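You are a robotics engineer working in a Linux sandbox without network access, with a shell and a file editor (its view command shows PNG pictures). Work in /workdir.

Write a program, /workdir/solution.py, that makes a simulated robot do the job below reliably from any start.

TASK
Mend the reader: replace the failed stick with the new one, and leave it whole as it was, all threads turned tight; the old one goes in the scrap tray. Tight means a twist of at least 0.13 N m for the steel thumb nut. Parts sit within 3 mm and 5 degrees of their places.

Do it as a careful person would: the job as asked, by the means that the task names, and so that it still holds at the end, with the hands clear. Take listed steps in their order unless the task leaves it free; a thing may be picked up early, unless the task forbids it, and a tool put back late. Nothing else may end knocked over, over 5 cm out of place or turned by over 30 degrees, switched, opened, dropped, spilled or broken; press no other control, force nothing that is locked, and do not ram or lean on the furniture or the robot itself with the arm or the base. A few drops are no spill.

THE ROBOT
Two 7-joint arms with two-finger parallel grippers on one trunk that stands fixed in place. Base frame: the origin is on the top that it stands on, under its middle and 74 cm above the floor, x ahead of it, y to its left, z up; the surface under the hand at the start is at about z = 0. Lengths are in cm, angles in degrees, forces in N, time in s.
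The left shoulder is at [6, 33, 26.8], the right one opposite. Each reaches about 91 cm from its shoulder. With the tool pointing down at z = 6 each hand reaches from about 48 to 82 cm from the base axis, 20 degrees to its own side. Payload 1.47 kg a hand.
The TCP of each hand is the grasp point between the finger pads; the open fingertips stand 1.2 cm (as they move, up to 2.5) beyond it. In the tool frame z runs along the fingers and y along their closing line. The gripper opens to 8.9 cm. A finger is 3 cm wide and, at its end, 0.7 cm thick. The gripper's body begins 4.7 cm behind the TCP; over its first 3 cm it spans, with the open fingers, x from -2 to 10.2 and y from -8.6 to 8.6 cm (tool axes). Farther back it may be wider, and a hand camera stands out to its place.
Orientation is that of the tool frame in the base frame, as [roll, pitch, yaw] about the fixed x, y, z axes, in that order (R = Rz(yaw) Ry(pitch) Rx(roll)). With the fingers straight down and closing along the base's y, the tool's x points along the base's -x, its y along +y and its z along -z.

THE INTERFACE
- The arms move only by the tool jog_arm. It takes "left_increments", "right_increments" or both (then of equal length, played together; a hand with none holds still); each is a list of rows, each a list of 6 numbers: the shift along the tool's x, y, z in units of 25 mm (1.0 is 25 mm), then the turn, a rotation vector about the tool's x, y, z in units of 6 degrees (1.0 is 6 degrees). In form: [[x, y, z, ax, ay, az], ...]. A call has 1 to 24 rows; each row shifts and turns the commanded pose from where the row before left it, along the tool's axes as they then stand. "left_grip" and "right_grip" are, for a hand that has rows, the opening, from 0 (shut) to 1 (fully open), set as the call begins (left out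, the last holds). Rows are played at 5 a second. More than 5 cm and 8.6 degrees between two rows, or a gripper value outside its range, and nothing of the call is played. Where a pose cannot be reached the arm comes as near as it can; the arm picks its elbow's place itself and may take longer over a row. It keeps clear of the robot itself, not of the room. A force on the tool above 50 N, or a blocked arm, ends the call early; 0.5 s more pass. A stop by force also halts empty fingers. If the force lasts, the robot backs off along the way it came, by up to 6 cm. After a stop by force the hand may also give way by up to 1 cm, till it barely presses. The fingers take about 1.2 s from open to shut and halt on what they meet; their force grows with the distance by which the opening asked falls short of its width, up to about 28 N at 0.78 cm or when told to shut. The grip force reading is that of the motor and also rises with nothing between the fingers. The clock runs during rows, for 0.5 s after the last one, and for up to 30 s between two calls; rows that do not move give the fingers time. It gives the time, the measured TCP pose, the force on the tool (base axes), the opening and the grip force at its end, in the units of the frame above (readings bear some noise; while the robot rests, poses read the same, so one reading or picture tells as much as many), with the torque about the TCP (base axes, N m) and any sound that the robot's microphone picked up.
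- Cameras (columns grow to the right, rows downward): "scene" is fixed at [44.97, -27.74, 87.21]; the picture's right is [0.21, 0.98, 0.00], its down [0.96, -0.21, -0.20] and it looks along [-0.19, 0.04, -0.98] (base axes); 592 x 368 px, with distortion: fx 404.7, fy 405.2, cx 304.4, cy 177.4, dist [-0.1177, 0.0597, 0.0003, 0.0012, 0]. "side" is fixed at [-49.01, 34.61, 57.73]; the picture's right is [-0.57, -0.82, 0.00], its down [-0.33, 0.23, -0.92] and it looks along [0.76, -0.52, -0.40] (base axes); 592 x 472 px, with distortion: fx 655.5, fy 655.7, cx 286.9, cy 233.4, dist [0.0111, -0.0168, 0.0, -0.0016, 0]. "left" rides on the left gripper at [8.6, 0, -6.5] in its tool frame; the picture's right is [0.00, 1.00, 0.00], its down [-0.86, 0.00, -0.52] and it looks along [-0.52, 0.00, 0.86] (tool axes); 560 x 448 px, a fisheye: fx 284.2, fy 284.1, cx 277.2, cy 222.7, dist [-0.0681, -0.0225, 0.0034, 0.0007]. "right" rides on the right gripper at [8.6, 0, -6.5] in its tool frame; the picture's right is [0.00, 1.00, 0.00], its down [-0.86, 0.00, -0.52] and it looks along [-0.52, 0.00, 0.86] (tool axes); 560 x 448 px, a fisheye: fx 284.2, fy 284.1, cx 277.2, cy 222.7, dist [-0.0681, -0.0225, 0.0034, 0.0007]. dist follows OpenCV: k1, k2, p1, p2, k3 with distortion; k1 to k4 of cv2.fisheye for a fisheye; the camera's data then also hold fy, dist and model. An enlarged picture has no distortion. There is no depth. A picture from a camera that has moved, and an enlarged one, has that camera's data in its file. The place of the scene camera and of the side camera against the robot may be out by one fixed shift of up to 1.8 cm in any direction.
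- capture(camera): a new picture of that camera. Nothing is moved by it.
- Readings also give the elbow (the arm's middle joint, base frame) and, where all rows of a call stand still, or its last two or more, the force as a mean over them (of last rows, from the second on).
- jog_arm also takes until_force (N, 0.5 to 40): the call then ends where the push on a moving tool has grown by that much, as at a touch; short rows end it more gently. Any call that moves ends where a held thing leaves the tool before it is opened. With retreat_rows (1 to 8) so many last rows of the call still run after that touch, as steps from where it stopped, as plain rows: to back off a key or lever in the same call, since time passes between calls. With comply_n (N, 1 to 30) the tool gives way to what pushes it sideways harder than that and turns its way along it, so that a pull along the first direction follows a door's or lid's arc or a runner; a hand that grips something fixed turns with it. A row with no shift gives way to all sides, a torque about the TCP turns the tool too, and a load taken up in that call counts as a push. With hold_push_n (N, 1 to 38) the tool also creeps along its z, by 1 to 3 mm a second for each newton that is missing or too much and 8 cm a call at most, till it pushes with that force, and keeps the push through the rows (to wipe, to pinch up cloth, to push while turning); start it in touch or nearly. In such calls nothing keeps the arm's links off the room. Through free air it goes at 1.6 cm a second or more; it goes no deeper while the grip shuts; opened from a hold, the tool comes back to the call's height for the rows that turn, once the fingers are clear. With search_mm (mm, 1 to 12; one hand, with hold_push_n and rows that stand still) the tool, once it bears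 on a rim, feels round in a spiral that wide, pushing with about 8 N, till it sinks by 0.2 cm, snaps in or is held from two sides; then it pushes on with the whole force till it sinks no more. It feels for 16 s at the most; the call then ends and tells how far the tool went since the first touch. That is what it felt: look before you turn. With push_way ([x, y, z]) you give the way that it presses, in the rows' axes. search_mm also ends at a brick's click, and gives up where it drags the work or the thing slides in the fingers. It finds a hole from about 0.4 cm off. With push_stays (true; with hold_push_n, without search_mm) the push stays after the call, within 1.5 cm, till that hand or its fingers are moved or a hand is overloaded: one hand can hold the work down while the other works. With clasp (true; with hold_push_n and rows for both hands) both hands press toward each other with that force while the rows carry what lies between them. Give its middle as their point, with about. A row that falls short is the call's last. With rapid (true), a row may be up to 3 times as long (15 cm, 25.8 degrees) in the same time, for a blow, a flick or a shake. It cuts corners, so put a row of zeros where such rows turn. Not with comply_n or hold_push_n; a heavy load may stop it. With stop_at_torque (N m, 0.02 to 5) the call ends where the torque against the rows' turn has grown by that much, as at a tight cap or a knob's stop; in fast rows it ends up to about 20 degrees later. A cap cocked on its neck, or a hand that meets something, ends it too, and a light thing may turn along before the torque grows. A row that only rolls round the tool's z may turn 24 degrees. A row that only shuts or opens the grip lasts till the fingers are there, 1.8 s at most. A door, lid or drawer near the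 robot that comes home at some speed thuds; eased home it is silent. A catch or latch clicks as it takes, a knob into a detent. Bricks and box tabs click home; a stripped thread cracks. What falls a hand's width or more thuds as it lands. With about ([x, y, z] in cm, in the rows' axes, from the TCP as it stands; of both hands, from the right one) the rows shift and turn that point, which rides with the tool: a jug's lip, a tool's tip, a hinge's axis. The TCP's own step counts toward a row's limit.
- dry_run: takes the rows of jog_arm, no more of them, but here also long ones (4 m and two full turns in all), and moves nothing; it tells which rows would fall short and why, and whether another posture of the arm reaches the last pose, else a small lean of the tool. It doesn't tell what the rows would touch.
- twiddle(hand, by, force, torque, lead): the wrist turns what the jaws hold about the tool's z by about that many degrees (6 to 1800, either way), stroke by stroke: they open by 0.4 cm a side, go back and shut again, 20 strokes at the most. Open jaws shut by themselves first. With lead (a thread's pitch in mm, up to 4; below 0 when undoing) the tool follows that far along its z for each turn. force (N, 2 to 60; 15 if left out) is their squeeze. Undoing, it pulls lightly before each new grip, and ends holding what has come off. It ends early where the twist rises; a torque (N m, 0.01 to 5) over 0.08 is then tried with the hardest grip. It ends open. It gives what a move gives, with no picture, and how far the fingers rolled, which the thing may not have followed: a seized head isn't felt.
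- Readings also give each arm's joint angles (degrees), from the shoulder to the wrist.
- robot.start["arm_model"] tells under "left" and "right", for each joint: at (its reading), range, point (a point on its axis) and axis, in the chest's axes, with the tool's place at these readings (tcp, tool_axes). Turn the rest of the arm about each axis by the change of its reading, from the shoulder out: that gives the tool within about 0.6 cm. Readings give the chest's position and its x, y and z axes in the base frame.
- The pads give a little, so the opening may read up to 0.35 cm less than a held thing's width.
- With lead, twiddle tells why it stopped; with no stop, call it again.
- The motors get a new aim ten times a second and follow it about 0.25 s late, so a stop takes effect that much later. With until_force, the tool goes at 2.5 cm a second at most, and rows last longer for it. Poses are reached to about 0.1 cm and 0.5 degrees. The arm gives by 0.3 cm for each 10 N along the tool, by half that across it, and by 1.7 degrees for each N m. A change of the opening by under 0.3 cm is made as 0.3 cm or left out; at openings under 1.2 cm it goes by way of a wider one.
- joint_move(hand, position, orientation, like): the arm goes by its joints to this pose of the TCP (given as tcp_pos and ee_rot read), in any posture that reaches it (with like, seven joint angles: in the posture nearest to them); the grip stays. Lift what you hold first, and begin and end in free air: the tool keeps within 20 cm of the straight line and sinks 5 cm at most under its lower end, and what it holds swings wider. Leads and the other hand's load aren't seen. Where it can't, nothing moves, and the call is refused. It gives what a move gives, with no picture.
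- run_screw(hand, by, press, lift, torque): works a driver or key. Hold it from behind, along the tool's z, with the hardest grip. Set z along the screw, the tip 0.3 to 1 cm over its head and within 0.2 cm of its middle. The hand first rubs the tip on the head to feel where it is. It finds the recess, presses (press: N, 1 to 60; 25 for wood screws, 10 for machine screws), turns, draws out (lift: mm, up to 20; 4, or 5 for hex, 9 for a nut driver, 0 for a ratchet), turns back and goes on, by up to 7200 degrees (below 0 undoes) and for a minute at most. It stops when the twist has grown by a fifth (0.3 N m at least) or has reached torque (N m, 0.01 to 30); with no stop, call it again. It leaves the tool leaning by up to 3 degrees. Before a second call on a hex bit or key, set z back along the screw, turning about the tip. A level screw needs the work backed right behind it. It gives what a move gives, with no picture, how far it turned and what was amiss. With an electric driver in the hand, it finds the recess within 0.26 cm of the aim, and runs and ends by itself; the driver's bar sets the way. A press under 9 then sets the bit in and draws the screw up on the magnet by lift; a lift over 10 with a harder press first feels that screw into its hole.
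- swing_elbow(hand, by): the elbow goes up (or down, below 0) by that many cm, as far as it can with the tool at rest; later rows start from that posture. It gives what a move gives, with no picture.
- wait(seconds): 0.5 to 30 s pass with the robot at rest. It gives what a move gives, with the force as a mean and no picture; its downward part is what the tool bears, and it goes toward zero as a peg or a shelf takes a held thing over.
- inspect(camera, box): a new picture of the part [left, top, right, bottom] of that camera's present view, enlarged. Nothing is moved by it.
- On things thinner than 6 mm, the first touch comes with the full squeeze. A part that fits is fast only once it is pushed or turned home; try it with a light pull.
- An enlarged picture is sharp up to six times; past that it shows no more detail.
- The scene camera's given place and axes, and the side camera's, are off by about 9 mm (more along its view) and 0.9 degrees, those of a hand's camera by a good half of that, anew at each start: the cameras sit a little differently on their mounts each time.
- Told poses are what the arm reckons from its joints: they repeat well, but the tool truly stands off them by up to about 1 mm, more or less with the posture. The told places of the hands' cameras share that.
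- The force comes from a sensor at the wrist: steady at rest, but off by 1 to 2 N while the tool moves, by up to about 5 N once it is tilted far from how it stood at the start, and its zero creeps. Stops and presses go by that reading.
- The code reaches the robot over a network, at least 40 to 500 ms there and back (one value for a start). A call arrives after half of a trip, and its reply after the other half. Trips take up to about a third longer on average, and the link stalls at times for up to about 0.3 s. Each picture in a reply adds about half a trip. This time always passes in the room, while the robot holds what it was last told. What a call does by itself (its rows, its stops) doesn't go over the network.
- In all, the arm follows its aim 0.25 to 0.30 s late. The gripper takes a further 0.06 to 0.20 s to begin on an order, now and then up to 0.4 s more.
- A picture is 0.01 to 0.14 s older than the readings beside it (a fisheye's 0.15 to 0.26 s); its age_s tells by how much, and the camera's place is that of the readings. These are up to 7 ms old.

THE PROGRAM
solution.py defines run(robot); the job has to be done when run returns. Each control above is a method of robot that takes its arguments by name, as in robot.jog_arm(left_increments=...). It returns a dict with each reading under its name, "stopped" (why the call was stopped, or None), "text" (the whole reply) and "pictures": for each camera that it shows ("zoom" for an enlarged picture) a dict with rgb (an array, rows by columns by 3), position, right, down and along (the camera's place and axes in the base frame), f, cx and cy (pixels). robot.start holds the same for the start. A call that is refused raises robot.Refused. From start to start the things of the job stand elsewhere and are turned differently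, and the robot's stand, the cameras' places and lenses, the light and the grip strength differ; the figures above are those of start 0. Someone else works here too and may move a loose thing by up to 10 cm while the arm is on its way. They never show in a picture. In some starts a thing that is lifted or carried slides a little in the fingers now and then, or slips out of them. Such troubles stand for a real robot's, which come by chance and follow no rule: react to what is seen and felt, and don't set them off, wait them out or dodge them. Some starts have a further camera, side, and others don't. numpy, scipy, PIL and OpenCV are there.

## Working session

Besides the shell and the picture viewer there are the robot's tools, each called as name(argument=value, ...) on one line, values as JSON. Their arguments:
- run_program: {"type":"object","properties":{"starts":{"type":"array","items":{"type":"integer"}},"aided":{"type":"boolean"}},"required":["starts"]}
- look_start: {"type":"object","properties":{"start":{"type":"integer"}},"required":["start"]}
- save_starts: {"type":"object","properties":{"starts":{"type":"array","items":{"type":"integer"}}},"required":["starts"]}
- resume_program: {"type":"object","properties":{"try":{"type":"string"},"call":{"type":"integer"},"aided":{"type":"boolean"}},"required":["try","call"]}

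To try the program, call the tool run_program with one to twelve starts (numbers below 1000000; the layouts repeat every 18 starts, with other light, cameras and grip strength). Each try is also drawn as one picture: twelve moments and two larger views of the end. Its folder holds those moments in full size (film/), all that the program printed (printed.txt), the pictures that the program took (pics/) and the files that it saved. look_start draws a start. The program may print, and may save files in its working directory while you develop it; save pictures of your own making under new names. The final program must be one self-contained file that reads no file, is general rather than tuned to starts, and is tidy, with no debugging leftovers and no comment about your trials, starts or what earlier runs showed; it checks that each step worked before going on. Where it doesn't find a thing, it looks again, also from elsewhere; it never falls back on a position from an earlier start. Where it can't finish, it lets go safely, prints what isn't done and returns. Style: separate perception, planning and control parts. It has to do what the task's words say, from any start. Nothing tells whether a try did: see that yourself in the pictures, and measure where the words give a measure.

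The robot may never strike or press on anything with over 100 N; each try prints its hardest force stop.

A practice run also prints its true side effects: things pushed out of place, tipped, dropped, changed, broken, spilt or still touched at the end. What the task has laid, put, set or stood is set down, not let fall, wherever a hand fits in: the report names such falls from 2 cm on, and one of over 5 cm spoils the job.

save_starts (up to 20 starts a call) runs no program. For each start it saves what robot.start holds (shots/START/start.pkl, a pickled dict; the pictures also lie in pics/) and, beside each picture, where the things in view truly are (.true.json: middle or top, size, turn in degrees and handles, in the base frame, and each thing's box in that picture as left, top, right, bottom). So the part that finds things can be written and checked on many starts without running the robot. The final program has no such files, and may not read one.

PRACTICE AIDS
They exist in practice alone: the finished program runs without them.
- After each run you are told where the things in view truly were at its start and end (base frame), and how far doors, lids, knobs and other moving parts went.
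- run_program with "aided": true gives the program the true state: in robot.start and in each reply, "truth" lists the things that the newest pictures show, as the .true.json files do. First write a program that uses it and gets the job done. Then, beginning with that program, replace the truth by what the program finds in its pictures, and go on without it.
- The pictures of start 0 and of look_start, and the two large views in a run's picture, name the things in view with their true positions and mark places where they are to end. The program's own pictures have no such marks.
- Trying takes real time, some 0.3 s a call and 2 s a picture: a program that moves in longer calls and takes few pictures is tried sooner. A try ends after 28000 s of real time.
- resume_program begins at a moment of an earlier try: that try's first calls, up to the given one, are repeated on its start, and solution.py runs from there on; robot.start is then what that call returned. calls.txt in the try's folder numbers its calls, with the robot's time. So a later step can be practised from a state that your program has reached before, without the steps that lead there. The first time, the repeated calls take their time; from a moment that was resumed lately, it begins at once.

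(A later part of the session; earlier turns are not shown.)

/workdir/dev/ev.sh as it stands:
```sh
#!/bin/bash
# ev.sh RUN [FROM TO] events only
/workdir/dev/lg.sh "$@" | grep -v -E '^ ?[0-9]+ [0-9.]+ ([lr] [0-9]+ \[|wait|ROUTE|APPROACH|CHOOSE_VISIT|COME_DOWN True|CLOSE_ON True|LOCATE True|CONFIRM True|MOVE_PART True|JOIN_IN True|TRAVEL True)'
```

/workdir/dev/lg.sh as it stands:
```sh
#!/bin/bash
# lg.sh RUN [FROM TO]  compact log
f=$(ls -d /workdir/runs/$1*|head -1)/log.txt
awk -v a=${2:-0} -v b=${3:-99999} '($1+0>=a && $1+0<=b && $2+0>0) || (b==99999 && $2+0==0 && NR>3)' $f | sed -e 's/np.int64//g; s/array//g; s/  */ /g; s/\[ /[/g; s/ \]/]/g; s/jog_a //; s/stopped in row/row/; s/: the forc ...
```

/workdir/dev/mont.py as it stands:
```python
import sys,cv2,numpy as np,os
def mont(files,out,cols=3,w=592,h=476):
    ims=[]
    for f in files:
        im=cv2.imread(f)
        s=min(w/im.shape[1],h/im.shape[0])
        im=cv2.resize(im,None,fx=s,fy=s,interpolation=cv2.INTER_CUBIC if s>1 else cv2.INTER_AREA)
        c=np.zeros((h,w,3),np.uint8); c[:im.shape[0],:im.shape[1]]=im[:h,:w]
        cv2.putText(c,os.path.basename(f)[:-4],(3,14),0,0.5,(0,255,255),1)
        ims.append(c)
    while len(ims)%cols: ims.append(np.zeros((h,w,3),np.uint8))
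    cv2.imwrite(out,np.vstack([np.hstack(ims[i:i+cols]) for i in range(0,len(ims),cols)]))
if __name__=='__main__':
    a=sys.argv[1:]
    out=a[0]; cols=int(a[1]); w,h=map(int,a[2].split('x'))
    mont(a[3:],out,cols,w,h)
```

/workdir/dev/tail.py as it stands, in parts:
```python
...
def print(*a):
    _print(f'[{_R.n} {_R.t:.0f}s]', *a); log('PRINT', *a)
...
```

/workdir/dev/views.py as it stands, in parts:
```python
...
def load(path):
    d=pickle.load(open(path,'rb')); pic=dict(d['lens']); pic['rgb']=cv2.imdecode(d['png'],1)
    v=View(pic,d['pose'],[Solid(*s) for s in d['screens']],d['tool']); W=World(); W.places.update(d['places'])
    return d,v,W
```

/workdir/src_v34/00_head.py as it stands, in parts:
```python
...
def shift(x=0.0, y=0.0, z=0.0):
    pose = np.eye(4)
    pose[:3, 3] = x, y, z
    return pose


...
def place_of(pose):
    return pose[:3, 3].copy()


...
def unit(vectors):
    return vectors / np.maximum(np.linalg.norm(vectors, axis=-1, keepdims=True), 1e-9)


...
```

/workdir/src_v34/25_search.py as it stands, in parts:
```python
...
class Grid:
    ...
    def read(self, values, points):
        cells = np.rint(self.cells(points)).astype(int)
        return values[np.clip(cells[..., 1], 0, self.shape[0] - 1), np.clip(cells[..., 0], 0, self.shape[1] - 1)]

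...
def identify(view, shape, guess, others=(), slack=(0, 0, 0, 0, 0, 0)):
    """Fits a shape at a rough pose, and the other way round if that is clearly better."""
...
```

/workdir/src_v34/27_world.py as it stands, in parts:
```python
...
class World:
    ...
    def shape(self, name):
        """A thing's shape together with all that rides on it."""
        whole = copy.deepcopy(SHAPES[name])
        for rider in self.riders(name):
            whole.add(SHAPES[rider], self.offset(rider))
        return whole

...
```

View /workdir/dev/m.png

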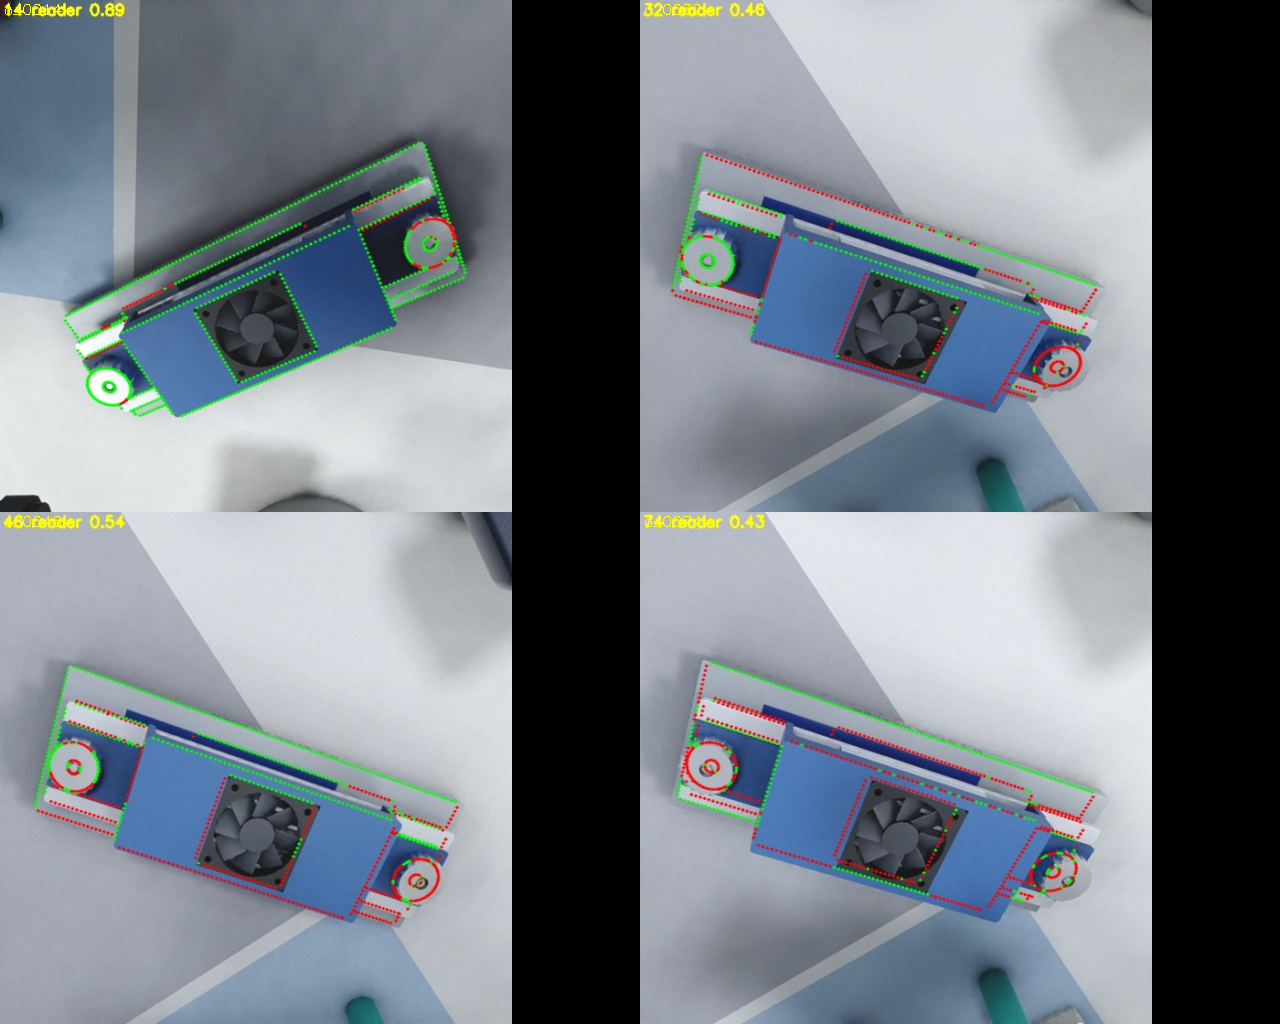

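```bash
cd /workdir && cat src/25_search.py
```

```text
def ramp(values, low, high):
    return np.clip((values - low) / (high - low), 0, 1)


def likeness(colours, name):
    """How well an array of RGB values, rows by columns by 3, has the named colour."""
    hue, saturation, value = cv2.split(cv2.cvtColor(colours.astype(np.float32) / 255, cv2.COLOR_RGB2HSV))
    if name == "dark":
        return ramp(value, 0.5, 0.35) * ramp(saturation * value, 0.2, 0.12)
    if name == "grey":
        return ramp(saturation, 0.35, 0.2) * ramp(value, 0.1, 0.2)
    middle, spread, least = {"blue": (220, 18, 0.42), "red": (358, 14, 0.3), "copper": (24, 12, 0.26),
                             "green": (140, 28, 0.22), "yellow": (48, 12, 0.3)}[name]
    return ramp(np.abs(wrap(hue - middle)), spread + 8, spread) * ramp(saturation, least - 0.08, least + 0.08)


def colour_match(view, shape, pose, others=()):
    """How well the shape's spots that are in view have their colours, from 0 to 1."""
    solids = [solid.moved(pose) for solid in shape.solids] + list(others)
    scores = {}
    for colour, spots in shape.spots.items():
        points = carry(pose, spots + [0, 0, 0.02])
        points = points[view.sees(points, solids)]
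        if len(points):
            scores[colour] = likeness(view.colours(view.project(points)[None]), colour)[0]
    limits = [0.35 + np.mean(scores.get(colour, 0)) for colour in shape.telltales]
    return min([np.concatenate(list(scores.values())).mean() if scores else 0.4] + limits)


class Grid:
    """A lattice of places on a level plane; rows run along y and columns along x."""

    def __init__(self, low, high, step):
        self.low, self.step = np.array(low[:2], float), step
        self.xs, self.ys = (np.arange(low[k], high[k], step) for k in (0, 1))
        self.shape = len(self.ys), len(self.xs)

    def points(self, z=0.0):
        x, y = np.meshgrid(self.xs, self.ys)
        return np.dstack([x, y, np.full(x.shape, z)])

    def cells(self, points):
        return (points[..., :2] - self.low) / self.step

    def read(self, values, points):
        cells = np.rint(self.cells(points)).astype(int)
        return values[np.clip(cells[..., 1], 0, self.shape[0] - 1), np.clip(cells[..., 0], 0, self.shape[1] - 1)]

    def fill(self, values, points, value):
        """Sets the cells under the points' convex hull."""
        hull = cv2.convexHull(np.rint(16 * self.cells(points)).astype(np.int32))
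        cv2.fillConvexPoly(values, hull, float(value), shift=4)

    def disc(self, radius):
        size = 2 * int(round(radius / self.step)) + 1
        return cv2.getStructuringElement(cv2.MORPH_ELLIPSE, (size, size))

    def grown(self, values, radius):
        return cv2.dilate(values.astype(np.float32), self.disc(radius))

    def closed(self, mask, radius):
        return cv2.morphologyEx(mask.astype(np.uint8), cv2.MORPH_CLOSE, self.disc(radius),
                                borderType=cv2.BORDER_REPLICATE) > 0

    def picture(self, view, z):
        """The view's colours on the plane at this height, and where the view shows that plane."""
        points = self.points(z)
        seen = view.sees(points.reshape(-1, 3)).reshape(self.shape)
        return view.colours(view.project(points)), seen


Sighting = collections.namedtuple("Sighting", "rating pose")


def best_of(sightings):
    return max(sightings, key=lambda sighting: sighting.rating)


def imprint(view, shape, pose, face):
    """A shape as the view casts it on the plane at height face: its edges (place, angle) and spots (colour, place)."""
    def cast(points):
        return (view.eye + (points - view.eye) * (face - view.eye[2]) / (points[:, 2:] - view.eye[2]))[:, :2]

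    def shown(points):
        hidden = [solid.hides(points, carry(inverse(pose), view.eye)) for solid in shape.solids]
        return (np.abs(carry(pose, points)[:, 2] - face) < 0.7) & ~np.any(hidden, 0)

    points, tangents, _ = shape.edges_for(carry(inverse(pose), view.eye))
    chosen = np.flatnonzero(shown(points))
    chosen = chosen[np.linspace(0, len(chosen) - 1, min(len(chosen), 70)).astype(int)]
    places = cast(carry(pose, points[chosen]))
    along = cast(carry(pose, points[chosen] + 0.01 * tangents[chosen])) - places
    spots = [(colour, place) for colour, spots in shape.spots.items()
             for place in cast(carry(pose, spots[shown(spots + [0, 0, 0.02])]))]
    return list(zip(places, np.arctan2(along[:, 0], -along[:, 1]))), spots


def search(view, shape, middle, reach, rest=UPRIGHT):
    """The three likeliest sightings of a shape within reach, which rests like this but for its place and yaw."""
    step = 0.1 if shape.radius < 2 else 0.2 if shape.radius < 6 else 0.3
    margin, middle = int((shape.radius + 2) / step), np.array(middle[:2])
    grid = Grid(middle - reach - margin * step, middle + reach + margin * step, step)
    face = carry(rest, [(0, 0, 0), (0, 0, shape.face)])[:, 2].max()
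    colours, seen = grid.picture(view, face)
    dx, dy = (cv2.Sobel(colours, cv2.CV_32F, *order, scale=1 / 8) for order in ((1, 0), (0, 1)))
    energy = (dx * dx + dy * dy).mean(2) + 1e-6
    gain = seen / energy * np.sqrt(energy) / (np.sqrt(energy) + 4)
    doubled = [cv2.GaussianBlur((gain * part.mean(2)).astype(np.float32), (0, 0), 0.8)
               for part in (dx * dx - dy * dy, 2 * dx * dy)]
    tints = {name: (likeness(colours, name) * seen).astype(np.float32) for name in shape.spots}
    rows, columns = grid.shape[0] - 2 * margin, grid.shape[1] - 2 * margin

    def window(values, place):
        column, row = np.clip(np.rint((place - middle) / step).astype(int), -margin, margin) + margin
        return values[row:row + rows, column:column + columns]

    best, best_yaw = np.full((rows, columns), -9.0), np.zeros((rows, columns))
    repeat = max(shape.repeat, 1) if abs(rest[2, 2]) > 0.5 else 360
    for yaw in np.arange(0, repeat, 4 if shape.radius > 6 else 8 if shape.radius > 2 else 15):
        edges, spots = imprint(view, shape, flat(*middle, 0, yaw) @ rest, face)
        score = np.zeros((rows, columns), np.float32)
        for place, angle in edges:
            score += window(doubled[0], place) * np.float32(np.cos(2 * angle) / len(edges))
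            score += window(doubled[1], place) * np.float32(np.sin(2 * angle) / len(edges))
        for name, place in spots:
            score += window(tints[name], place) * np.float32(0.6 / len(spots))
        best_yaw[score > best] = yaw
        best = np.maximum(best, score)
    sightings = []
    for _ in range(3):
        row, column = np.unravel_index(best.argmax(), best.shape)
        pose = flat(grid.xs[column + margin], grid.ys[row + margin], 0, best_yaw[row, column])
        sightings.append(Sighting(best[row, column], pose @ rest))
        cv2.circle(best, (int(column), int(row)), int(2 / step), -9.0, -1)
    return sightings


def search_fallen(view, name, middle, reach, height_at):
    """The likeliest poses of a part that lies anyhow, on the table or on other things."""
    shape, poses = FALLEN_SHAPES[name], []
    for rest in rests_of(name):
        sightings = [sighting for level in (0, 1.2, 2.2, 3.2, 5)
                     for sighting in search(view, shape, middle, reach, raised(rest, level))
                     if level < height_at(place_of(sighting.pose)) + 0.7]
        rays = []
        for rating, pose in sorted(sightings, key=lambda sighting: -sighting.rating):
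            ray = unit(carry(pose, (0, 0, shape.face)) - view.eye)
            if rating > 0.3 and len(rays) < 4 and all(np.linalg.norm(ray - other) > 0.04 for other in rays):
                rays.append(ray)
                poses.append(pose)
    return poses


def rated(view, shape, guess, spans, slack, others):
    """Fits a shape near a guess; gives its rating, from 0 to 1, and its pose."""
    fit = fit_shape([view], shape, guess, spans, slack, others)
    colour = colour_match(view, shape, fit.pose, others)
    return Sighting(fit.found * ramp(colour, 0.1, 0.7) * min(1, fit.seen / 0.08), fit.pose)


def best_fit(view, shape, guess, spans, slack, others):
    """The same, tried also where the shape's echoes may have led the fit astray."""
    slack, fine = np.maximum(spans, slack), np.minimum(spans, (0.15, 0.1, 0.15, 1.5, 1.5, 1))
    first = rated(view, shape, guess, spans, slack, others)
    return best_of([first] + [rated(view, shape, first.pose @ shift(x), fine, slack, others) for x in shape.echoes])


def identify(view, shape, guess, others=(), slack=(0, 0, 0, 0, 0, 0)):
    """Fits a shape at a rough pose, and the other way round if that is clearly better."""
    spans = (0.8, 0.8, 0, 0, 0, 5 if shape.repeat else 0)
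    sighting = best_fit(view, shape, guess, spans, slack, others)
    if shape.repeat == 360:
        reverse = guess @ shift(shape.points[:, 0].min() + shape.points[:, 0].max()) @ turn(z=180)
        reverse = best_fit(view, shape, reverse, spans, slack, others)
        if reverse.rating > 1.1 * sighting.rating:
            return reverse
    return sighting


def fit_fallen(views, shape, guess, others, random):
    """Fits a shape in all six steps, by drawing poses about the best so far; rates it by the worst view."""
    fits = []
    for _ in range(3):
        pose, ray = guess, np.r_[unit(place_of(guess) - views[0].eye) @ guess[:3, :3], 0, 0, 0]
        spread = np.diag(np.square([0.25 + 0.06 * shape.radius, 0.3, 0.3, 10, 10, 6])) + np.outer(ray, ray)
        for _ in range(10):
            steps = random.multivariate_normal(np.zeros(6), spread, 4000)
            reach = 2 * np.hypot(steps[:, :3].std(0).max(), np.radians(steps[:, 3:].std(0).max()) * shape.radius)
            scores = edge_scores(outlines_near(views, shape, pose, reach), pose, steps, 0.25)
            elite = steps[np.argsort(-scores)[:60]]
            pose, spread = nudge(pose, elite.mean(0)), 1.3 * np.cov(elite.T)
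        pose = fit_shape(views, shape, pose, np.zeros(6), (0.2, 0.2, 0.2, 3, 3, 3)).pose
        slack = (0.05, 0.05, 0.05, 0.5, 0.5, 0.5)
        fits.append(Sighting(min(rated(view, shape, pose, np.zeros(6), slack, others).rating for view in views), pose))
    return best_of(fits)


def near(name, first, second, distance, angle):
    """Whether two poses of a part are alike, but for turns that don't show."""
    change = inverse(first) @ second
    repeat = SHAPES[name].repeat
    spin = abs(wrap(yaw_of(change) * 360 / repeat)) * repeat / 360 if repeat else 0
    return np.linalg.norm(place_of(change)) < distance and max(lean_of(change), spin) < angle


def around(pose, x, y, top):
    """The corners of a box that stands about a pose."""
    return carry(pose, list(itertools.product((-x, x), (-y, y), (0, top))))


def frame_of(shape, pose, margin):
    """Points that frame a shape with a margin."""
    corners = carry(pose, shape.corners())
    return np.vstack([corners + [x, y, 0] for x, y in polygon(0, 0, margin, 8)])
```

```bash
cd /workdir && cat dev/views.py && cat > /tmp/t1.py <<'E'
exec(open('/workdir/dev/views.py').read())
for n in (32,46):
    d,view,W=load(f'runs/034_start42/v_{n:04d}.pkl'); shape=W.shape('reader'); g=d['guess']
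    ray=unit(place_of(g)-view.eye); print(n,'dist',np.linalg.norm(place_of(g)-view.eye))
    for depth in np.arange(-4,1.1,.5):
        t=time.time(); s=identify(view,shape,shift(*depth*ray)@g,(),(0,0,.5,1,1,0)); print(f'  {depth:.1f} {s.rating:.2f}',place_of(s.pose),f'{time.time()-t:.2f}')
E
python3 /tmp/t1.py
```

```text
exec(open('/workdir/dev/offline.py').read())
def load(path):
    d=pickle.load(open(path,'rb')); pic=dict(d['lens']); pic['rgb']=cv2.imdecode(d['png'],1)
    v=View(pic,d['pose'],[Solid(*s) for s in d['screens']],d['tool']); W=World(); W.places.update(d['places'])
    return d,v,W
32 dist 28.967282859523685
  -4.0 0.33 [17.29  5.16  3.67] 0.22
  -3.5 0.32 [17.43  5.19  3.21] 0.17
  -3.0 0.39 [17.46  5.14  2.64] 0.19
  -2.5 0.41 [17.8   5.31  2.19] 0.18
  -2.0 0.86 [18.05  5.37  1.45] 0.18
  -1.5 0.89 [18.05  5.36  1.44] 0.17
  -1.0 0.66 [18.12  5.37  1.25] 0.17
  -0.5 0.46 [18.3   5.41  0.53] 0.17
  0.0 0.40 [18.23  5.56  0.04] 0.18
  0.5 0.31 [19.3   5.98 -0.44] 0.17
  1.0 0.30 [19.2   6.28 -0.7 ] 0.18
46 dist 38.257883744239734
  -4.0 0.35 [17.53  5.27  3.86] 0.19
  -3.5 0.40 [17.4   5.13  3.48] 0.18
  -3.0 0.45 [17.64  5.23  2.73] 0.17
  -2.5 0.46 [17.92  5.39  2.34] 0.17
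  -2.0 0.90 [18.08  5.4   1.46] 0.17
  -1.5 0.90 [18.08  5.4   1.46] 0.17
  -1.0 0.89 [18.08  5.4   1.45] 0.17
  -0.5 0.51 [18.23  5.41  0.53] 0.17
  0.0 0.47 [18.32  5.42  0.03] 0.17
  0.5 0.43 [18.38  5.42 -0.36] 0.17
  1.0 0.39 [18.55  5.48 -0.98] 0.16
```

```bash
cd /workdir && dev/ev.sh 034_start44 740 1070 | cut -c1-200 | tail -60; echo; dev/lg.sh 034_start44 850 880
```

```text
 740 1403.0 RUN_DOWN True
 743 1405.8 RATE reader left 0.78 [19.4 2.32 0.04] yaw -107.0 moved [-0.32 -0.03 0.04 -0.03 -0.01 0.45] ERR [0 0.12 -0.01] yaw 0.0 tilt 0
 744 1405.8 REFIT first nut on reader True rating 0.79 moved [0 0 0 -0.01 0 0] ERR [0.06 0.07 -0.01] yaw 60.0 tilt 0
 744 1405.8 ===== 18 put the second nut on
 747 1412.4 RATE second nut left 0.98 [39.73 -4.47 0] yaw 162.1 moved [0.1 -0.03 0 0 0 0] ERR [-0.07 0.03 -0.05] yaw -3.9 tilt 0
 753 1426.8 RATE reader left 0.77 [19.47 2.29 0.01] yaw -107.4 moved [0.01 0.08 0.01 0 0.02 -0.45] ERR [0.07 0.09 -0.04] yaw -0.4 tilt 0
 754 1426.8 REFIT second nut on left True rating 0.96 moved [0.13 0 -0.1 0.01 0.2 0] ERR [0 0.17 -0.07] yaw -3.9 tilt 0
 760 1440.2 THREAD_ON True
 761 1441.3 SLIDE_ON True
 764 1444.2 RATE reader left 0.75 [19.5 2.25 -0.01] yaw -107.0 moved [0.03 0.04 -0.01 -0.17 -0.13 0.44] ERR [0.11 0.06 -0.06] yaw 1.0 tilt 0
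 765 1444.2 REFIT second nut on reader True rating 0.93 moved [0 0.01 0 0 0.02 0] ERR [0.04 0.11 0.02] yaw -5.0 tilt 0
 765 1444.2 ===== 19 tighten the second nut
 768 1448.1 RATE reader left 0.62 [19.48 2.26 0.02] yaw -107.7 moved [0 -0.02 0.02 -0.03 -0.07 -0.66] ERR [0.08 0.06 -0.03] yaw 0.3 tilt 0
 770 1448.1 RATE reader left 0.81 [19.44 2.25 -0.02] yaw -107.8 moved [0.03 -0.06 -0.02 -0.47 -0.26 0.17] ERR [0.06 0.05 -0.07] yaw 0.2 tilt 0
 865 1635.1 RUN_DOWN True
 868 1638.0 RATE reader left 0.74 [19.71 2.49 0.02] yaw -108.4 moved [-0.32 0.18 0.02 0.03 -0.08 -0.58] ERR [0.11 -0.01 -0.03] yaw -0.4 tilt 0
 870 1638.0 RATE reader left 0.91 [19.67 2.47 -0.02] yaw -108.6 moved [0.09 -0.04 -0.02 -0.31 -0.22 -0.57] ERR [0.08 -0.02 -0.07] yaw -0.6 tilt 0
 871 1638.0 REFIT second nut on reader False rating 0.43 moved [0 0 -0.09 0 0 0] ERR [0.14 -0.04 -0.18] yaw -0.6 tilt 0
 874 1643.7 RATE reader left 0.74 [19.68 2.54 -0.02] yaw -107.7 moved [-0.07 -0.02 -0.02 -0.17 -0.15 0.88] ERR [0.08 0.04 -0.07] yaw 0.3 tilt 0
 876 1643.7 RATE reader left 0.88 [19.64 2.53 -0.02] yaw -108.5 moved [0.24 0.04 -0.02 -0.47 -0.25 -0.53] ERR [0.06 0.03 -0.07] yaw -0.5 tilt 0
 961 1800.7 RUN_DOWN True
 964 1803.8 RATE reader left 0.72 [19.72 2.62 0.02] yaw -109.1 moved [-0.11 0.05 0.02 -0.02 -0.11 -0.55] ERR [0.12 0.12 -0.03] yaw -0.1 tilt 0
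 966 1803.8 RATE reader left 0.90 [19.7 2.6 0] yaw -109.2 moved [-0.09 0.03 0 -0.37 -0.24 2.79] ERR [0.11 0.1 -0.05] yaw -0.2 tilt 0
 967 1803.8 REFIT second nut on reader False rating 0.49 moved [0 0 0.07 0 0 0] ERR [0.16 0.06 -0.01] yaw 3.8 tilt 0
 970 1809.1 RATE reader left 0.62 [19.71 2.61 0.02] yaw -109.1 moved [-0.01 0.01 0.02 -0.02 -0.12 0.11] ERR [0.11 0.11 -0.03] yaw -0.1 tilt 0
 972 1809.1 RATE reader left 0.89 [19.67 2.6 -0.02] yaw -109.3 moved [0.01 -0.02 -0.02 -0.44 -0.23 -1.27] ERR [0.09 0.1 -0.07] yaw -0.3 tilt 0
1057 1966.7 RUN_DOWN True
1060 1969.8 RATE reader left 0.72 [19.72 2.81 0.01] yaw -110.3 moved [-0.22 -0.03 0.01 -0.03 -0.16 -1.02] ERR [0.02 0.12 -0.04] yaw -0.3 tilt 0
1062 1969.8 RATE reader left 0.90 [19.7 2.8 -0.01] yaw -110.4 moved [0.08 0.06 -0.01 -0.33 -0.26 1.55] ERR [0.01 0.1 -0.06] yaw -0.4 tilt 0
1063 1969.8 REFIT second nut on reader False rating 0.50 moved [0 0 0.01 -0.01 0 0] ERR [0.12 0.1 -0.09] yaw 5.6 tilt 0
1063 1969.8 PRINT Could not tighten the second nut: the second nut does not come tight on the hood.
1063 1969.8 Traceback (most recent call last):
1068 1988.2 joint l 1 [0 0 0 0 0 0] -> [-35.58, 56.97, 33.94] [-179.8, -0.1, 149.8] F [-1.2, 0.6, -0.3] T [-0.09, -0.18, -0.04] w 4.37 q [-143 0 -7 98 0 81 0] 
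1069 1990.5 PRINT Not done: tighten the second nut; check the work.

 850 1595.0 l 3 [0 0 0 0 0 -47.04] grip=2.7 -> [21.94, 9.94, 5.61] [179.5, -0.4, -84.2] F [-1.3, 2.2, -0.8] T [-0.05, -0.15, -0.08] w 2.74 
 851 1596.8 l 3 [0 0 0 0 0 47.] torque=0.22 grip=1.7 -> [21.88, 9.94, 5.62] [179.9, -0.6, -131.2] F [-2.5, 3.5, 1.5] T [-0.04, -0.1, -0.02] w 2.17 
 852 1598.3 l 3 [0 0 0 0 0 -46.94] grip=2.7 -> [21.91, 9.92, 5.6] [179.7, -0.3, -84.3] F [-1.3, 3.0, -0.4] T [-0.1, -0.13, -0.09] w 2.7 
 853 1602.1 l 13 [0 0 0 0 0 47.] torque=0.22 grip=1.1 -> [21.87, 9.87, 5.63] [179.6, -0.5, -131.4] F [-3.2, 2.8, 1.1] T [-0.1, -0.13, -0.02] w 2.17 
 854 1603.6 l 3 [0 0 0 0 0 -47.02] grip=2.7 -> [21.91, 9.9, 5.62] [179.8, -0.2, -84.2] F [-1.3, 3.1, -0.1] T [-0.04, -0.1, -0.1] w 2.7 
 855 1607.8 l 13 [0 0 0 0 0 47.] torque=0.22 grip=1.1 -> [21.87, 9.88, 5.64] [179.8, -0.5, -131.4] F [-3.5, 2.5, 1.2] T [-0.15, -0.22, -0.01] w 2.2 
 856 1609.3 l 3 [0 0 0 0 0 -47.] grip=2.7 -> [21.92, 9.9, 5.62] [179.5, -0.1, -84.1] F [-1.1, 2.9, 0.4] T [-0.09, -0.13, -0.09] w 2.7 
 857 1613.3 l 13 [0 0 0 0 0 47.] torque=0.22 grip=1.1 -> [21.87, 9.89, 5.63] [179.6, -0.5, -131.7] F [-3.4, 2.2, 1.2] T [-0.12, -0.15, -0.02] w 2.13 
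 858 1615.2 l 3 [0 0 0 0 0 -47.07] grip=2.7 -> [21.92, 9.9, 5.6] [179.5, -0.1, -84.4] F [-1.3, 3.0, -0.4] T [-0.06, -0.12, -0.09] w 2.62 
 859 1619.1 l 13 [0 0 0 0 0 47.] torque=0.22 grip=1.1 -> [21.89, 9.92, 5.62] [179.6, -0.4, -131.5] F [-3.4, 3.9, 1.1] T [-0.14, -0.18, -0.03] w 2.2 
 860 1621.3 l 3 [0 0 0 0 0 -47.07] grip=2.7 -> [21.9, 9.94, 5.58] [179.7, -0.2, -84.4] F [-1.3, 2.2, -0.1] T [-0.03, -0.12, -0.09] w 2.7 
 861 1625.2 l 13 [0 0 0 0 0 47.] torque=0.22 grip=1.1 -> [21.86, 9.92, 5.68] [179.6, -0.3, -131.3] F [-2.8, 3.3, 1.2] T [-0.05, -0.18, -0.02] w 2.17 
 862 1626.8 l 3 [0 0 0 0 0 -47.01] grip=2.7 -> [21.94, 9.9, 5.63] [179.6, 0.0, -84.2] F [-0.9, 2.4, -0.6] T [-0.01, -0.09, -0.09] w 2.62 
 863 1631.6 l 13 [0 0 0 0 0 47.] torque=0.22 grip=1.1 -> [21.99, 9.87, 5.66] [179.6, -0.4, -130.9] F [-0.9, 0.5, 0.0] T [-0.06, -0.09, -0.06] w 2.2 STOP row 13 (left hand): the torque grew by the amount asked; the commanded pose i
 864 1633.1 l 3 [0 0 0 0 0 -46.57] grip=2.7 -> [21.94, 9.9, 5.63] [179.4, 0.0, -84.1] F [-1.2, 2.7, -0.1] T [-0.03, -0.09, -0.09] w 2.7 
 865 1635.1 l 13 [0 0 0 0 0 47.] torque=0.22 grip=1.1 -> [22.12, 9.84, 5.64] [179.7, -0.3, -92.4] F [0.3, 0.3, -0.2] T [-0.07, -0.12, -0.23] w 2.13 STOP row 5 (left hand): the torque grew by the amount asked; the commanded pose is
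 865 1635.1 RUN_DOWN True
 866 1636.2 l 1 [0 0 0 0 0 0] grip=3.2 -> [22.11, 9.85, 5.63] [179.7, -0.3, -91.9] F [-0.9, 0.7, 0.0] T [-0.1, -0.12, -0.04] w 3.15 
 867 1638.0 l 5 [0.02 0.02 -4.5 0 0 0] -> [22.11, 9.84, 10.12] [179.8, -0.4, -91.9] F [-0.9, 0.6, -0.3] T [-0.07, -0.13, -0.05] w 3.15 
 868 1638.0 RATE reader left 0.74 [19.71 2.49 0.02] yaw -108.4 moved [-0.32 0.18 0.02 0.03 -0.08 -0.58] ERR [0.11 -0.01 -0.03] yaw -0.4 tilt 0
 870 1638.0 RATE reader left 0.91 [19.67 2.47 -0.02] yaw -108.6 moved [0.09 -0.04 -0.02 -0.31 -0.22 -0.57] ERR [0.08 -0.02 -0.07] yaw -0.6 tilt 0
 870 1638.0 LOCATE True cpu 1.0
 871 1638.0 REFIT second nut on reader False rating 0.43 moved [0 0 -0.09 0 0 0] ERR [0.14 -0.04 -0.18] yaw -0.6 tilt 0
 871 1638.0 CHOOSE_VISIT ('left', (1))
 872 1641.2 l 1 [0 0 0 0 0 0] grip=3.2 -> [22.11, 9.85, 10.1] [179.7, -0.3, -91.9] F [-0.9, 0.7, -0.2] T [-0.09, -0.12, -0.05] w 3.15 
 872 1641.2 ROUTE ('left', ([22.25, 10.07, 10.18]), 'top 10.2 cost 0.5')
 872 1641.2 APPROACH (([51., -35., 2., 130., 1., 85., -55.]), '0.2')
 873 1643.7 l 8 [-0.24 -0.11 -0.06 -0.11 -0.19 16.49] -> [22.22, 10.06, 10.19] [179.8, -0.2, -108.3] F [-0.7, 0.5, -0.2] T [-0.06, -0.1, -0.05] w 3.15 
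 873 1643.7 TRAVEL True
 874 1643.7 RATE reader left 0.74 [19.68 2.54 -0.02] yaw -107.7 moved [-0.07 -0.02 -0.02 -0.17 -0.15 0.88] ERR [0.08 0.04 -0.07] yaw 0.3 tilt 0
 876 1643.7 RATE reader left 0.88 [19.64 2.53 -0.02] yaw -108.5 moved [0.24 0.04 -0.02 -0.47 -0.25 -0.53] ERR [0.06 0.03 -0.07] yaw -0.5 tilt 0
 876 1643.7 LOCATE True cpu 1.0
 877 1647.4 l 6 [-0.06 -0.02 2.11 -0.2 -0.01 -23.46] force=6 -> [22.25, 10.07, 8.04] [179.5, 0.3, -85.1] F [-0.8, 0.6, 0.0] T [-0.09, -0.11, -0.04] w 3.15 
 878 1649.6 l 7 [-0.01 0 2.39 -0.01 0.1 -0.02] force=5 -> [22.21, 10.09, 5.71] [179.5, 0.3, -85.1] F [-0.7, 0.6, 0.1] T [-0.08, -0.11, -0.04] w 3.15 
 878 1649.6 COME_DOWN True
 879 1651.9 l 3 [0 0 0 0 0 47.] torque=0.22 grip=1.7 -> [22.3, 10.12, 5.71] [-180.0, -0.1, -131.8] F [1.8, 0.8, -0.3] T [-0.11, -0.17, 0.04] w 2.2 
 880 1653.5 l 3 [0 0 0 0 0 -46.95] grip=2.7 -> [22.25, 10.16, 5.68] [179.5, 0.2, -85.0] F [-0.8, 0.6, -0.2] T [-0.07, -0.12, -0.05] w 2.74 
```

```bash
cd /workdir && dev/lg.sh 034_start44 879 892 | cut -c1-200; echo ...; dev/lg.sh 034_start44 950 962 | cut -c1-200; echo; dev/lg.sh 034_start44 720 741 | cut -c1-200;  python3 dev/mont.py dev/m.png 3 426x426 runs/034_start44/o_0870.jpg runs/034_start44/o_0871.jpg runs/034_start44/o_0967.jpg runs/034_start44/o_1063.jpg runs/034_start44/o_0744.jpg runs/034_start44/o_0765.jpg
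```

```text
 879 1651.9 l 3 [0 0 0 0 0 47.] torque=0.22 grip=1.7 -> [22.3, 10.12, 5.71] [-180.0, -0.1, -131.8] F [1.8, 0.8, -0.3] T [-0.11, -0.17, 0.04] w 2.2 
 880 1653.5 l 3 [0 0 0 0 0 -46.95] grip=2.7 -> [22.25, 10.16, 5.68] [179.5, 0.2, -85.0] F [-0.8, 0.6, -0.2] T [-0.07, -0.12, -0.05] w 2.74 
 881 1655.2 l 3 [0 0 0 0 0 47.] torque=0.22 grip=1.7 -> [22.24, 10.03, 5.71] [179.8, -0.2, -131.8] F [-0.1, -1.3, -0.2] T [-0.11, -0.17, 0.04] w 2.17 
 882 1656.8 l 3 [0 0 0 0 0 -46.92] grip=2.7 -> [22.19, 10.11, 5.68] [179.5, 0.0, -84.8] F [-1.0, 0.3, 0.1] T [-0.05, -0.15, -0.04] w 2.74 
 883 1658.5 l 3 [0 0 0 0 0 47.] torque=0.22 grip=1.7 -> [22.29, 10.07, 5.66] [179.8, -0.4, -132.0] F [0.5, -1.1, -0.1] T [-0.09, -0.12, 0.1] w 2.2 
 884 1660.0 l 3 [0 0 0 0 0 -46.94] grip=2.7 -> [22.2, 10.14, 5.73] [179.4, 0.0, -84.9] F [-0.6, 0.7, -0.2] T [-0.09, -0.08, -0.04] w 2.74 
 885 1661.8 l 3 [0 0 0 0 0 47.] torque=0.22 grip=1.7 -> [22.3, 10.1, 5.71] [179.7, -0.2, -132.0] F [-0.6, 1.1, 0.1] T [-0.09, -0.14, 0.1] w 2.2 
 886 1663.4 l 3 [0 0 0 0 0 -46.96] grip=2.7 -> [22.2, 10.15, 5.7] [179.7, 0.0, -85.1] F [-0.7, 0.8, -0.1] T [-0.11, -0.1, -0.04] w 2.74 
 887 1665.7 l 3 [0 0 0 0 0 47.] torque=0.22 grip=1.7 -> [22.29, 10.09, 5.67] [179.7, -0.5, -131.9] F [-1.2, -0.6, -0.2] T [-0.11, -0.12, -0.02] w 2.17 
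 888 1667.3 l 3 [0 0 0 0 0 -46.98] grip=2.7 -> [22.2, 10.13, 5.68] [179.7, 0.0, -84.9] F [-0.8, 0.7, -0.3] T [-0.1, -0.11, -0.04] w 2.7 
 889 1669.0 l 3 [0 0 0 0 0 47.] torque=0.22 grip=1.7 -> [22.27, 10.05, 5.68] [179.6, -0.2, -131.9] F [1.3, -0.2, -0.1] T [-0.08, -0.17, 0.1] w 2.17 
 890 1670.6 l 3 [0 0 0 0 0 -46.93] grip=2.7 -> [22.23, 10.05, 5.66] [179.7, 0.0, -85.2] F [-0.9, 0.8, -0.2] T [-0.1, -0.13, -0.04] w 2.74 
 891 1672.9 l 3 [0 0 0 0 0 47.] torque=0.22 grip=1.7 -> [22.27, 10.07, 5.65] [179.9, -0.3, -132.1] F [-0.8, 0.4, -0.3] T [-0.08, -0.16, -0.01] w 2.17 
 892 1674.5 l 3 [0 0 0 0 0 -47.06] grip=2.7 -> [22.24, 10.16, 5.69] [179.5, 0.1, -85.1] F [-0.9, 0.6, -0.1] T [-0.06, -0.13, -0.05] w 2.74 
...
 950 1779.1 l 3 [0 0 0 0 0 -46.99] grip=2.7 -> [22.24, 10.11, 5.67] [179.7, 0.0, -84.9] F [-0.9, 0.7, -0.4] T [-0.1, -0.13, -0.05] w 2.7 
 951 1780.8 l 3 [0 0 0 0 0 47.] torque=0.22 grip=1.7 -> [22.26, 10.14, 5.67] [179.7, -0.3, -132.0] F [-1.8, 0.9, -0.1] T [-0.06, -0.14, 0.13] w 2.17 
 952 1782.6 l 3 [0 0 0 0 0 -46.96] grip=2.7 -> [22.2, 10.14, 5.75] [179.6, 0.3, -85.1] F [-0.9, 0.7, -0.3] T [-0.09, -0.13, -0.05] w 2.7 
 953 1784.8 l 3 [0 0 0 0 0 47.] torque=0.22 grip=1.7 -> [22.19, 10.07, 5.73] [179.7, -0.3, -131.9] F [-0.4, 1.0, -0.3] T [-0.13, -0.14, 0.01] w 2.17 
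 954 1786.4 l 3 [0 0 0 0 0 -46.98] grip=2.7 -> [22.24, 10.11, 5.7] [179.6, 0.1, -84.9] F [-0.9, 0.6, -0.4] T [-0.09, -0.13, -0.05] w 2.7 
 955 1788.1 l 3 [0 0 0 0 0 47.] torque=0.22 grip=1.7 -> [22.22, 10.11, 5.69] [179.8, -0.1, -132.0] F [-1.3, 0.6, -0.3] T [-0.04, -0.15, 0.06] w 2.17 
 956 1789.7 l 3 [0 0 0 0 0 -46.96] grip=2.7 -> [22.19, 10.13, 5.66] [179.7, 0.2, -85.0] F [-1.0, 0.5, -0.4] T [-0.08, -0.14, -0.04] w 2.7 
 957 1791.8 l 3 [0 0 0 0 0 47.] torque=0.22 grip=1.7 -> [22.19, 10.08, 5.65] [179.8, -0.2, -132.0] F [-1.7, 0.4, -0.3] T [-0.15, -0.17, 0.07] w 2.17 
 958 1793.4 l 3 [0 0 0 0 0 -46.98] grip=2.7 -> [22.18, 10.1, 5.69] [179.6, 0.1, -85.2] F [-1.0, 0.9, -0.1] T [-0.13, -0.15, -0.04] w 2.7 
 959 1796.0 l 13 [0 0 0 0 0 47.] torque=0.22 grip=1.1 -> [22.23, 10.11, 5.68] [179.7, 0.1, -99.0] F [-0.7, 0.0, -0.4] T [-0.09, -0.16, -0.2] w 2.13 STOP row 6 (left hand): the torque grew by the amoun
 960 1798.0 l 3 [0 0 0 0 0 -13.97] grip=2.7 -> [22.24, 10.1, 5.66] [179.8, 0.1, -84.7] F [-1.0, 1.0, -0.3] T [-0.14, -0.14, -0.05] w 2.62 
 961 1800.7 l 13 [0 0 0 0 0 47.] torque=0.22 grip=1.1 -> [22.23, 10.1, 5.65] [179.8, 0.1, -98.7] F [-0.6, 0.6, 0.0] T [-0.13, -0.12, -0.21] w 2.13 STOP row 6 (left hand): the torque grew by the amount
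 961 1800.7 RUN_DOWN True
 962 1802.0 l 1 [0 0 0 0 0 0] grip=3.2 -> [22.23, 10.1, 5.65] [179.8, 0.1, -98.3] F [-1.0, 0.9, -0.1] T [-0.14, -0.14, -0.04] w 3.15 

 720 1354.3 l 3 [0 0 0 0 0 47.] torque=0.22 grip=1.7 -> [16.83, -5.59, 5.7] [-179.9, 0.2, -131.3] F [-2.7, 2.8, 0.8] T [-0.1, -0.1, -0.02] w 2.17 
 721 1355.9 l 3 [0 0 0 0 0 -47.06] grip=2.7 -> [16.91, -5.62, 5.7] [-179.9, 0.1, -83.5] F [-0.6, 0.6, -0.3] T [-0.1, -0.08, -0.05] w 2.7 
 722 1357.8 l 3 [0 0 0 0 0 47.] torque=0.22 grip=1.7 -> [16.83, -5.56, 5.68] [179.9, -0.2, -131.3] F [-2.2, 2.2, 0.6] T [-0.06, -0.02, -0.02] w 2.2 
 723 1359.3 l 3 [0 0 0 0 0 -47.02] grip=2.7 -> [16.98, -5.63, 5.67] [180.0, 0.0, -83.6] F [-0.3, 1.0, 0.0] T [-0.15, -0.06, -0.04] w 2.74 
 724 1361.3 l 3 [0 0 0 0 0 47.] torque=0.22 grip=1.7 -> [16.87, -5.6, 5.69] [-179.9, 0.1, -131.2] F [-3.1, 2.8, 0.5] T [-0.13, -0.1, -0.01] w 2.13 
 725 1362.8 l 3 [0 0 0 0 0 -47.01] grip=2.7 -> [16.99, -5.65, 5.72] [179.9, -0.2, -83.3] F [-0.4, 0.8, -0.1] T [-0.13, -0.07, -0.04] w 2.7 
 726 1366.8 l 13 [0 0 0 0 0 47.] torque=0.22 grip=1.1 -> [16.86, -5.58, 5.67] [180.0, 0.0, -131.0] F [-2.7, 2.7, 0.7] T [-0.12, -0.11, -0.02] w 2.2 
 727 1368.3 l 3 [0 0 0 0 0 -46.89] grip=2.7 -> [16.97, -5.69, 5.64] [-179.8, 0.2, -83.7] F [-0.6, 0.6, 0.3] T [-0.1, -0.09, -0.05] w 2.7 
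 728 1372.1 l 13 [0 0 0 0 0 47.] torque=0.22 grip=1.1 -> [16.81, -5.6, 5.66] [-180.0, -0.2, -131.0] F [-3.6, -0.3, 0.1] T [-0.12, -0.03, -0.02] w 2.17 
 729 1373.7 l 3 [0 0 0 0 0 -46.97] grip=2.7 -> [16.97, -5.66, 5.68] [-179.9, 0.0, -83.7] F [-0.3, 0.8, 0.0] T [-0.13, -0.05, -0.05] w 2.7 
 730 1377.6 l 13 [0 0 0 0 0 47.] torque=0.22 grip=1.1 -> [16.81, -5.57, 5.66] [-179.9, 0.1, -131.2] F [-2.7, 2.5, 0.8] T [-0.09, -0.07, -0.01] w 2.17 
 731 1379.4 l 3 [0 0 0 0 0 -47.03] grip=2.7 -> [16.93, -5.66, 5.65] [-179.9, 0.3, -83.9] F [-0.4, 0.7, 0.2] T [-0.11, -0.06, -0.04] w 2.7 
 732 1383.9 l 13 [0 0 0 0 0 47.] torque=0.22 grip=1.1 -> [16.96, -5.62, 5.66] [-179.9, -0.2, -131.0] F [-0.2, 0.3, 0.0] T [-0.08, -0.06, -0.06] w 2.2 
 733 1386.3 l 3 [0 0 0 0 0 -47.02] grip=2.7 -> [16.91, -5.62, 5.72] [-180.0, -0.1, -84.1] F [-0.5, 0.6, 0.3] T [-0.09, -0.08, -0.04] w 2.7 
 734 1390.1 l 13 [0 0 0 0 0 47.] torque=0.22 grip=1.1 -> [16.96, -5.56, 5.72] [-180.0, 0.1, -131.2] F [-2.3, 2.8, 1.2] T [-0.14, -0.15, -0.01] w 2.13 
 735 1391.9 l 3 [0 0 0 0 0 -47.12] grip=2.7 -> [16.9, -5.66, 5.7] [-180.0, 0.1, -83.7] F [-0.8, 0.2, -0.2] T [-0.03, -0.1, -0.05] w 2.62 
 736 1395.7 l 13 [0 0 0 0 0 47.] torque=0.22 grip=1.1 -> [16.85, -5.6, 5.66] [-179.9, 0.2, -131.0] F [-2.8, 2.5, 0.6] T [-0.08, -0.07, 0.11] w 2.2 
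 737 1397.4 l 3 [0 0 0 0 0 -46.97] grip=2.7 -> [16.99, -5.62, 5.71] [179.9, -0.2, -83.7] F [-1.0, 0.6, 0.1] T [-0.11, -0.13, -0.05] w 2.7 
 738 1399.4 l 13 [0 0 0 0 0 47.] torque=0.22 grip=1.1 -> [16.99, -5.63, 5.71] [-179.8, 0.0, -91.6] F [0.3, 0.7, -0.1] T [-0.12, -0.1, -0.17] w 2.13 STOP row 4 (left hand): the torque grew by the amoun
 739 1401.0 l 3 [0 0 0 0 0 -7.67] grip=2.7 -> [16.98, -5.62, 5.69] [-179.9, 0.0, -83.5] F [-0.6, 0.5, -0.1] T [-0.08, -0.08, -0.04] w 2.62 
 740 1403.0 l 13 [0 0 0 0 0 47.] torque=0.22 grip=1.1 -> [16.99, -5.62, 5.7] [-179.8, 0.0, -92.2] F [-0.2, -0.2, 0.0] T [-0.07, -0.05, -0.22] w 2.13 STOP row 5 (left hand): the torque grew by the amou
 740 1403.0 RUN_DOWN True
 741 1404.3 l 1 [0 0 0 0 0 0] grip=3.2 -> [16.99, -5.62, 5.7] [-179.8, 0.0, -91.6] F [-0.5, 0.6, 0.0] T [-0.09, -0.07, -0.04] w 3.15 
```

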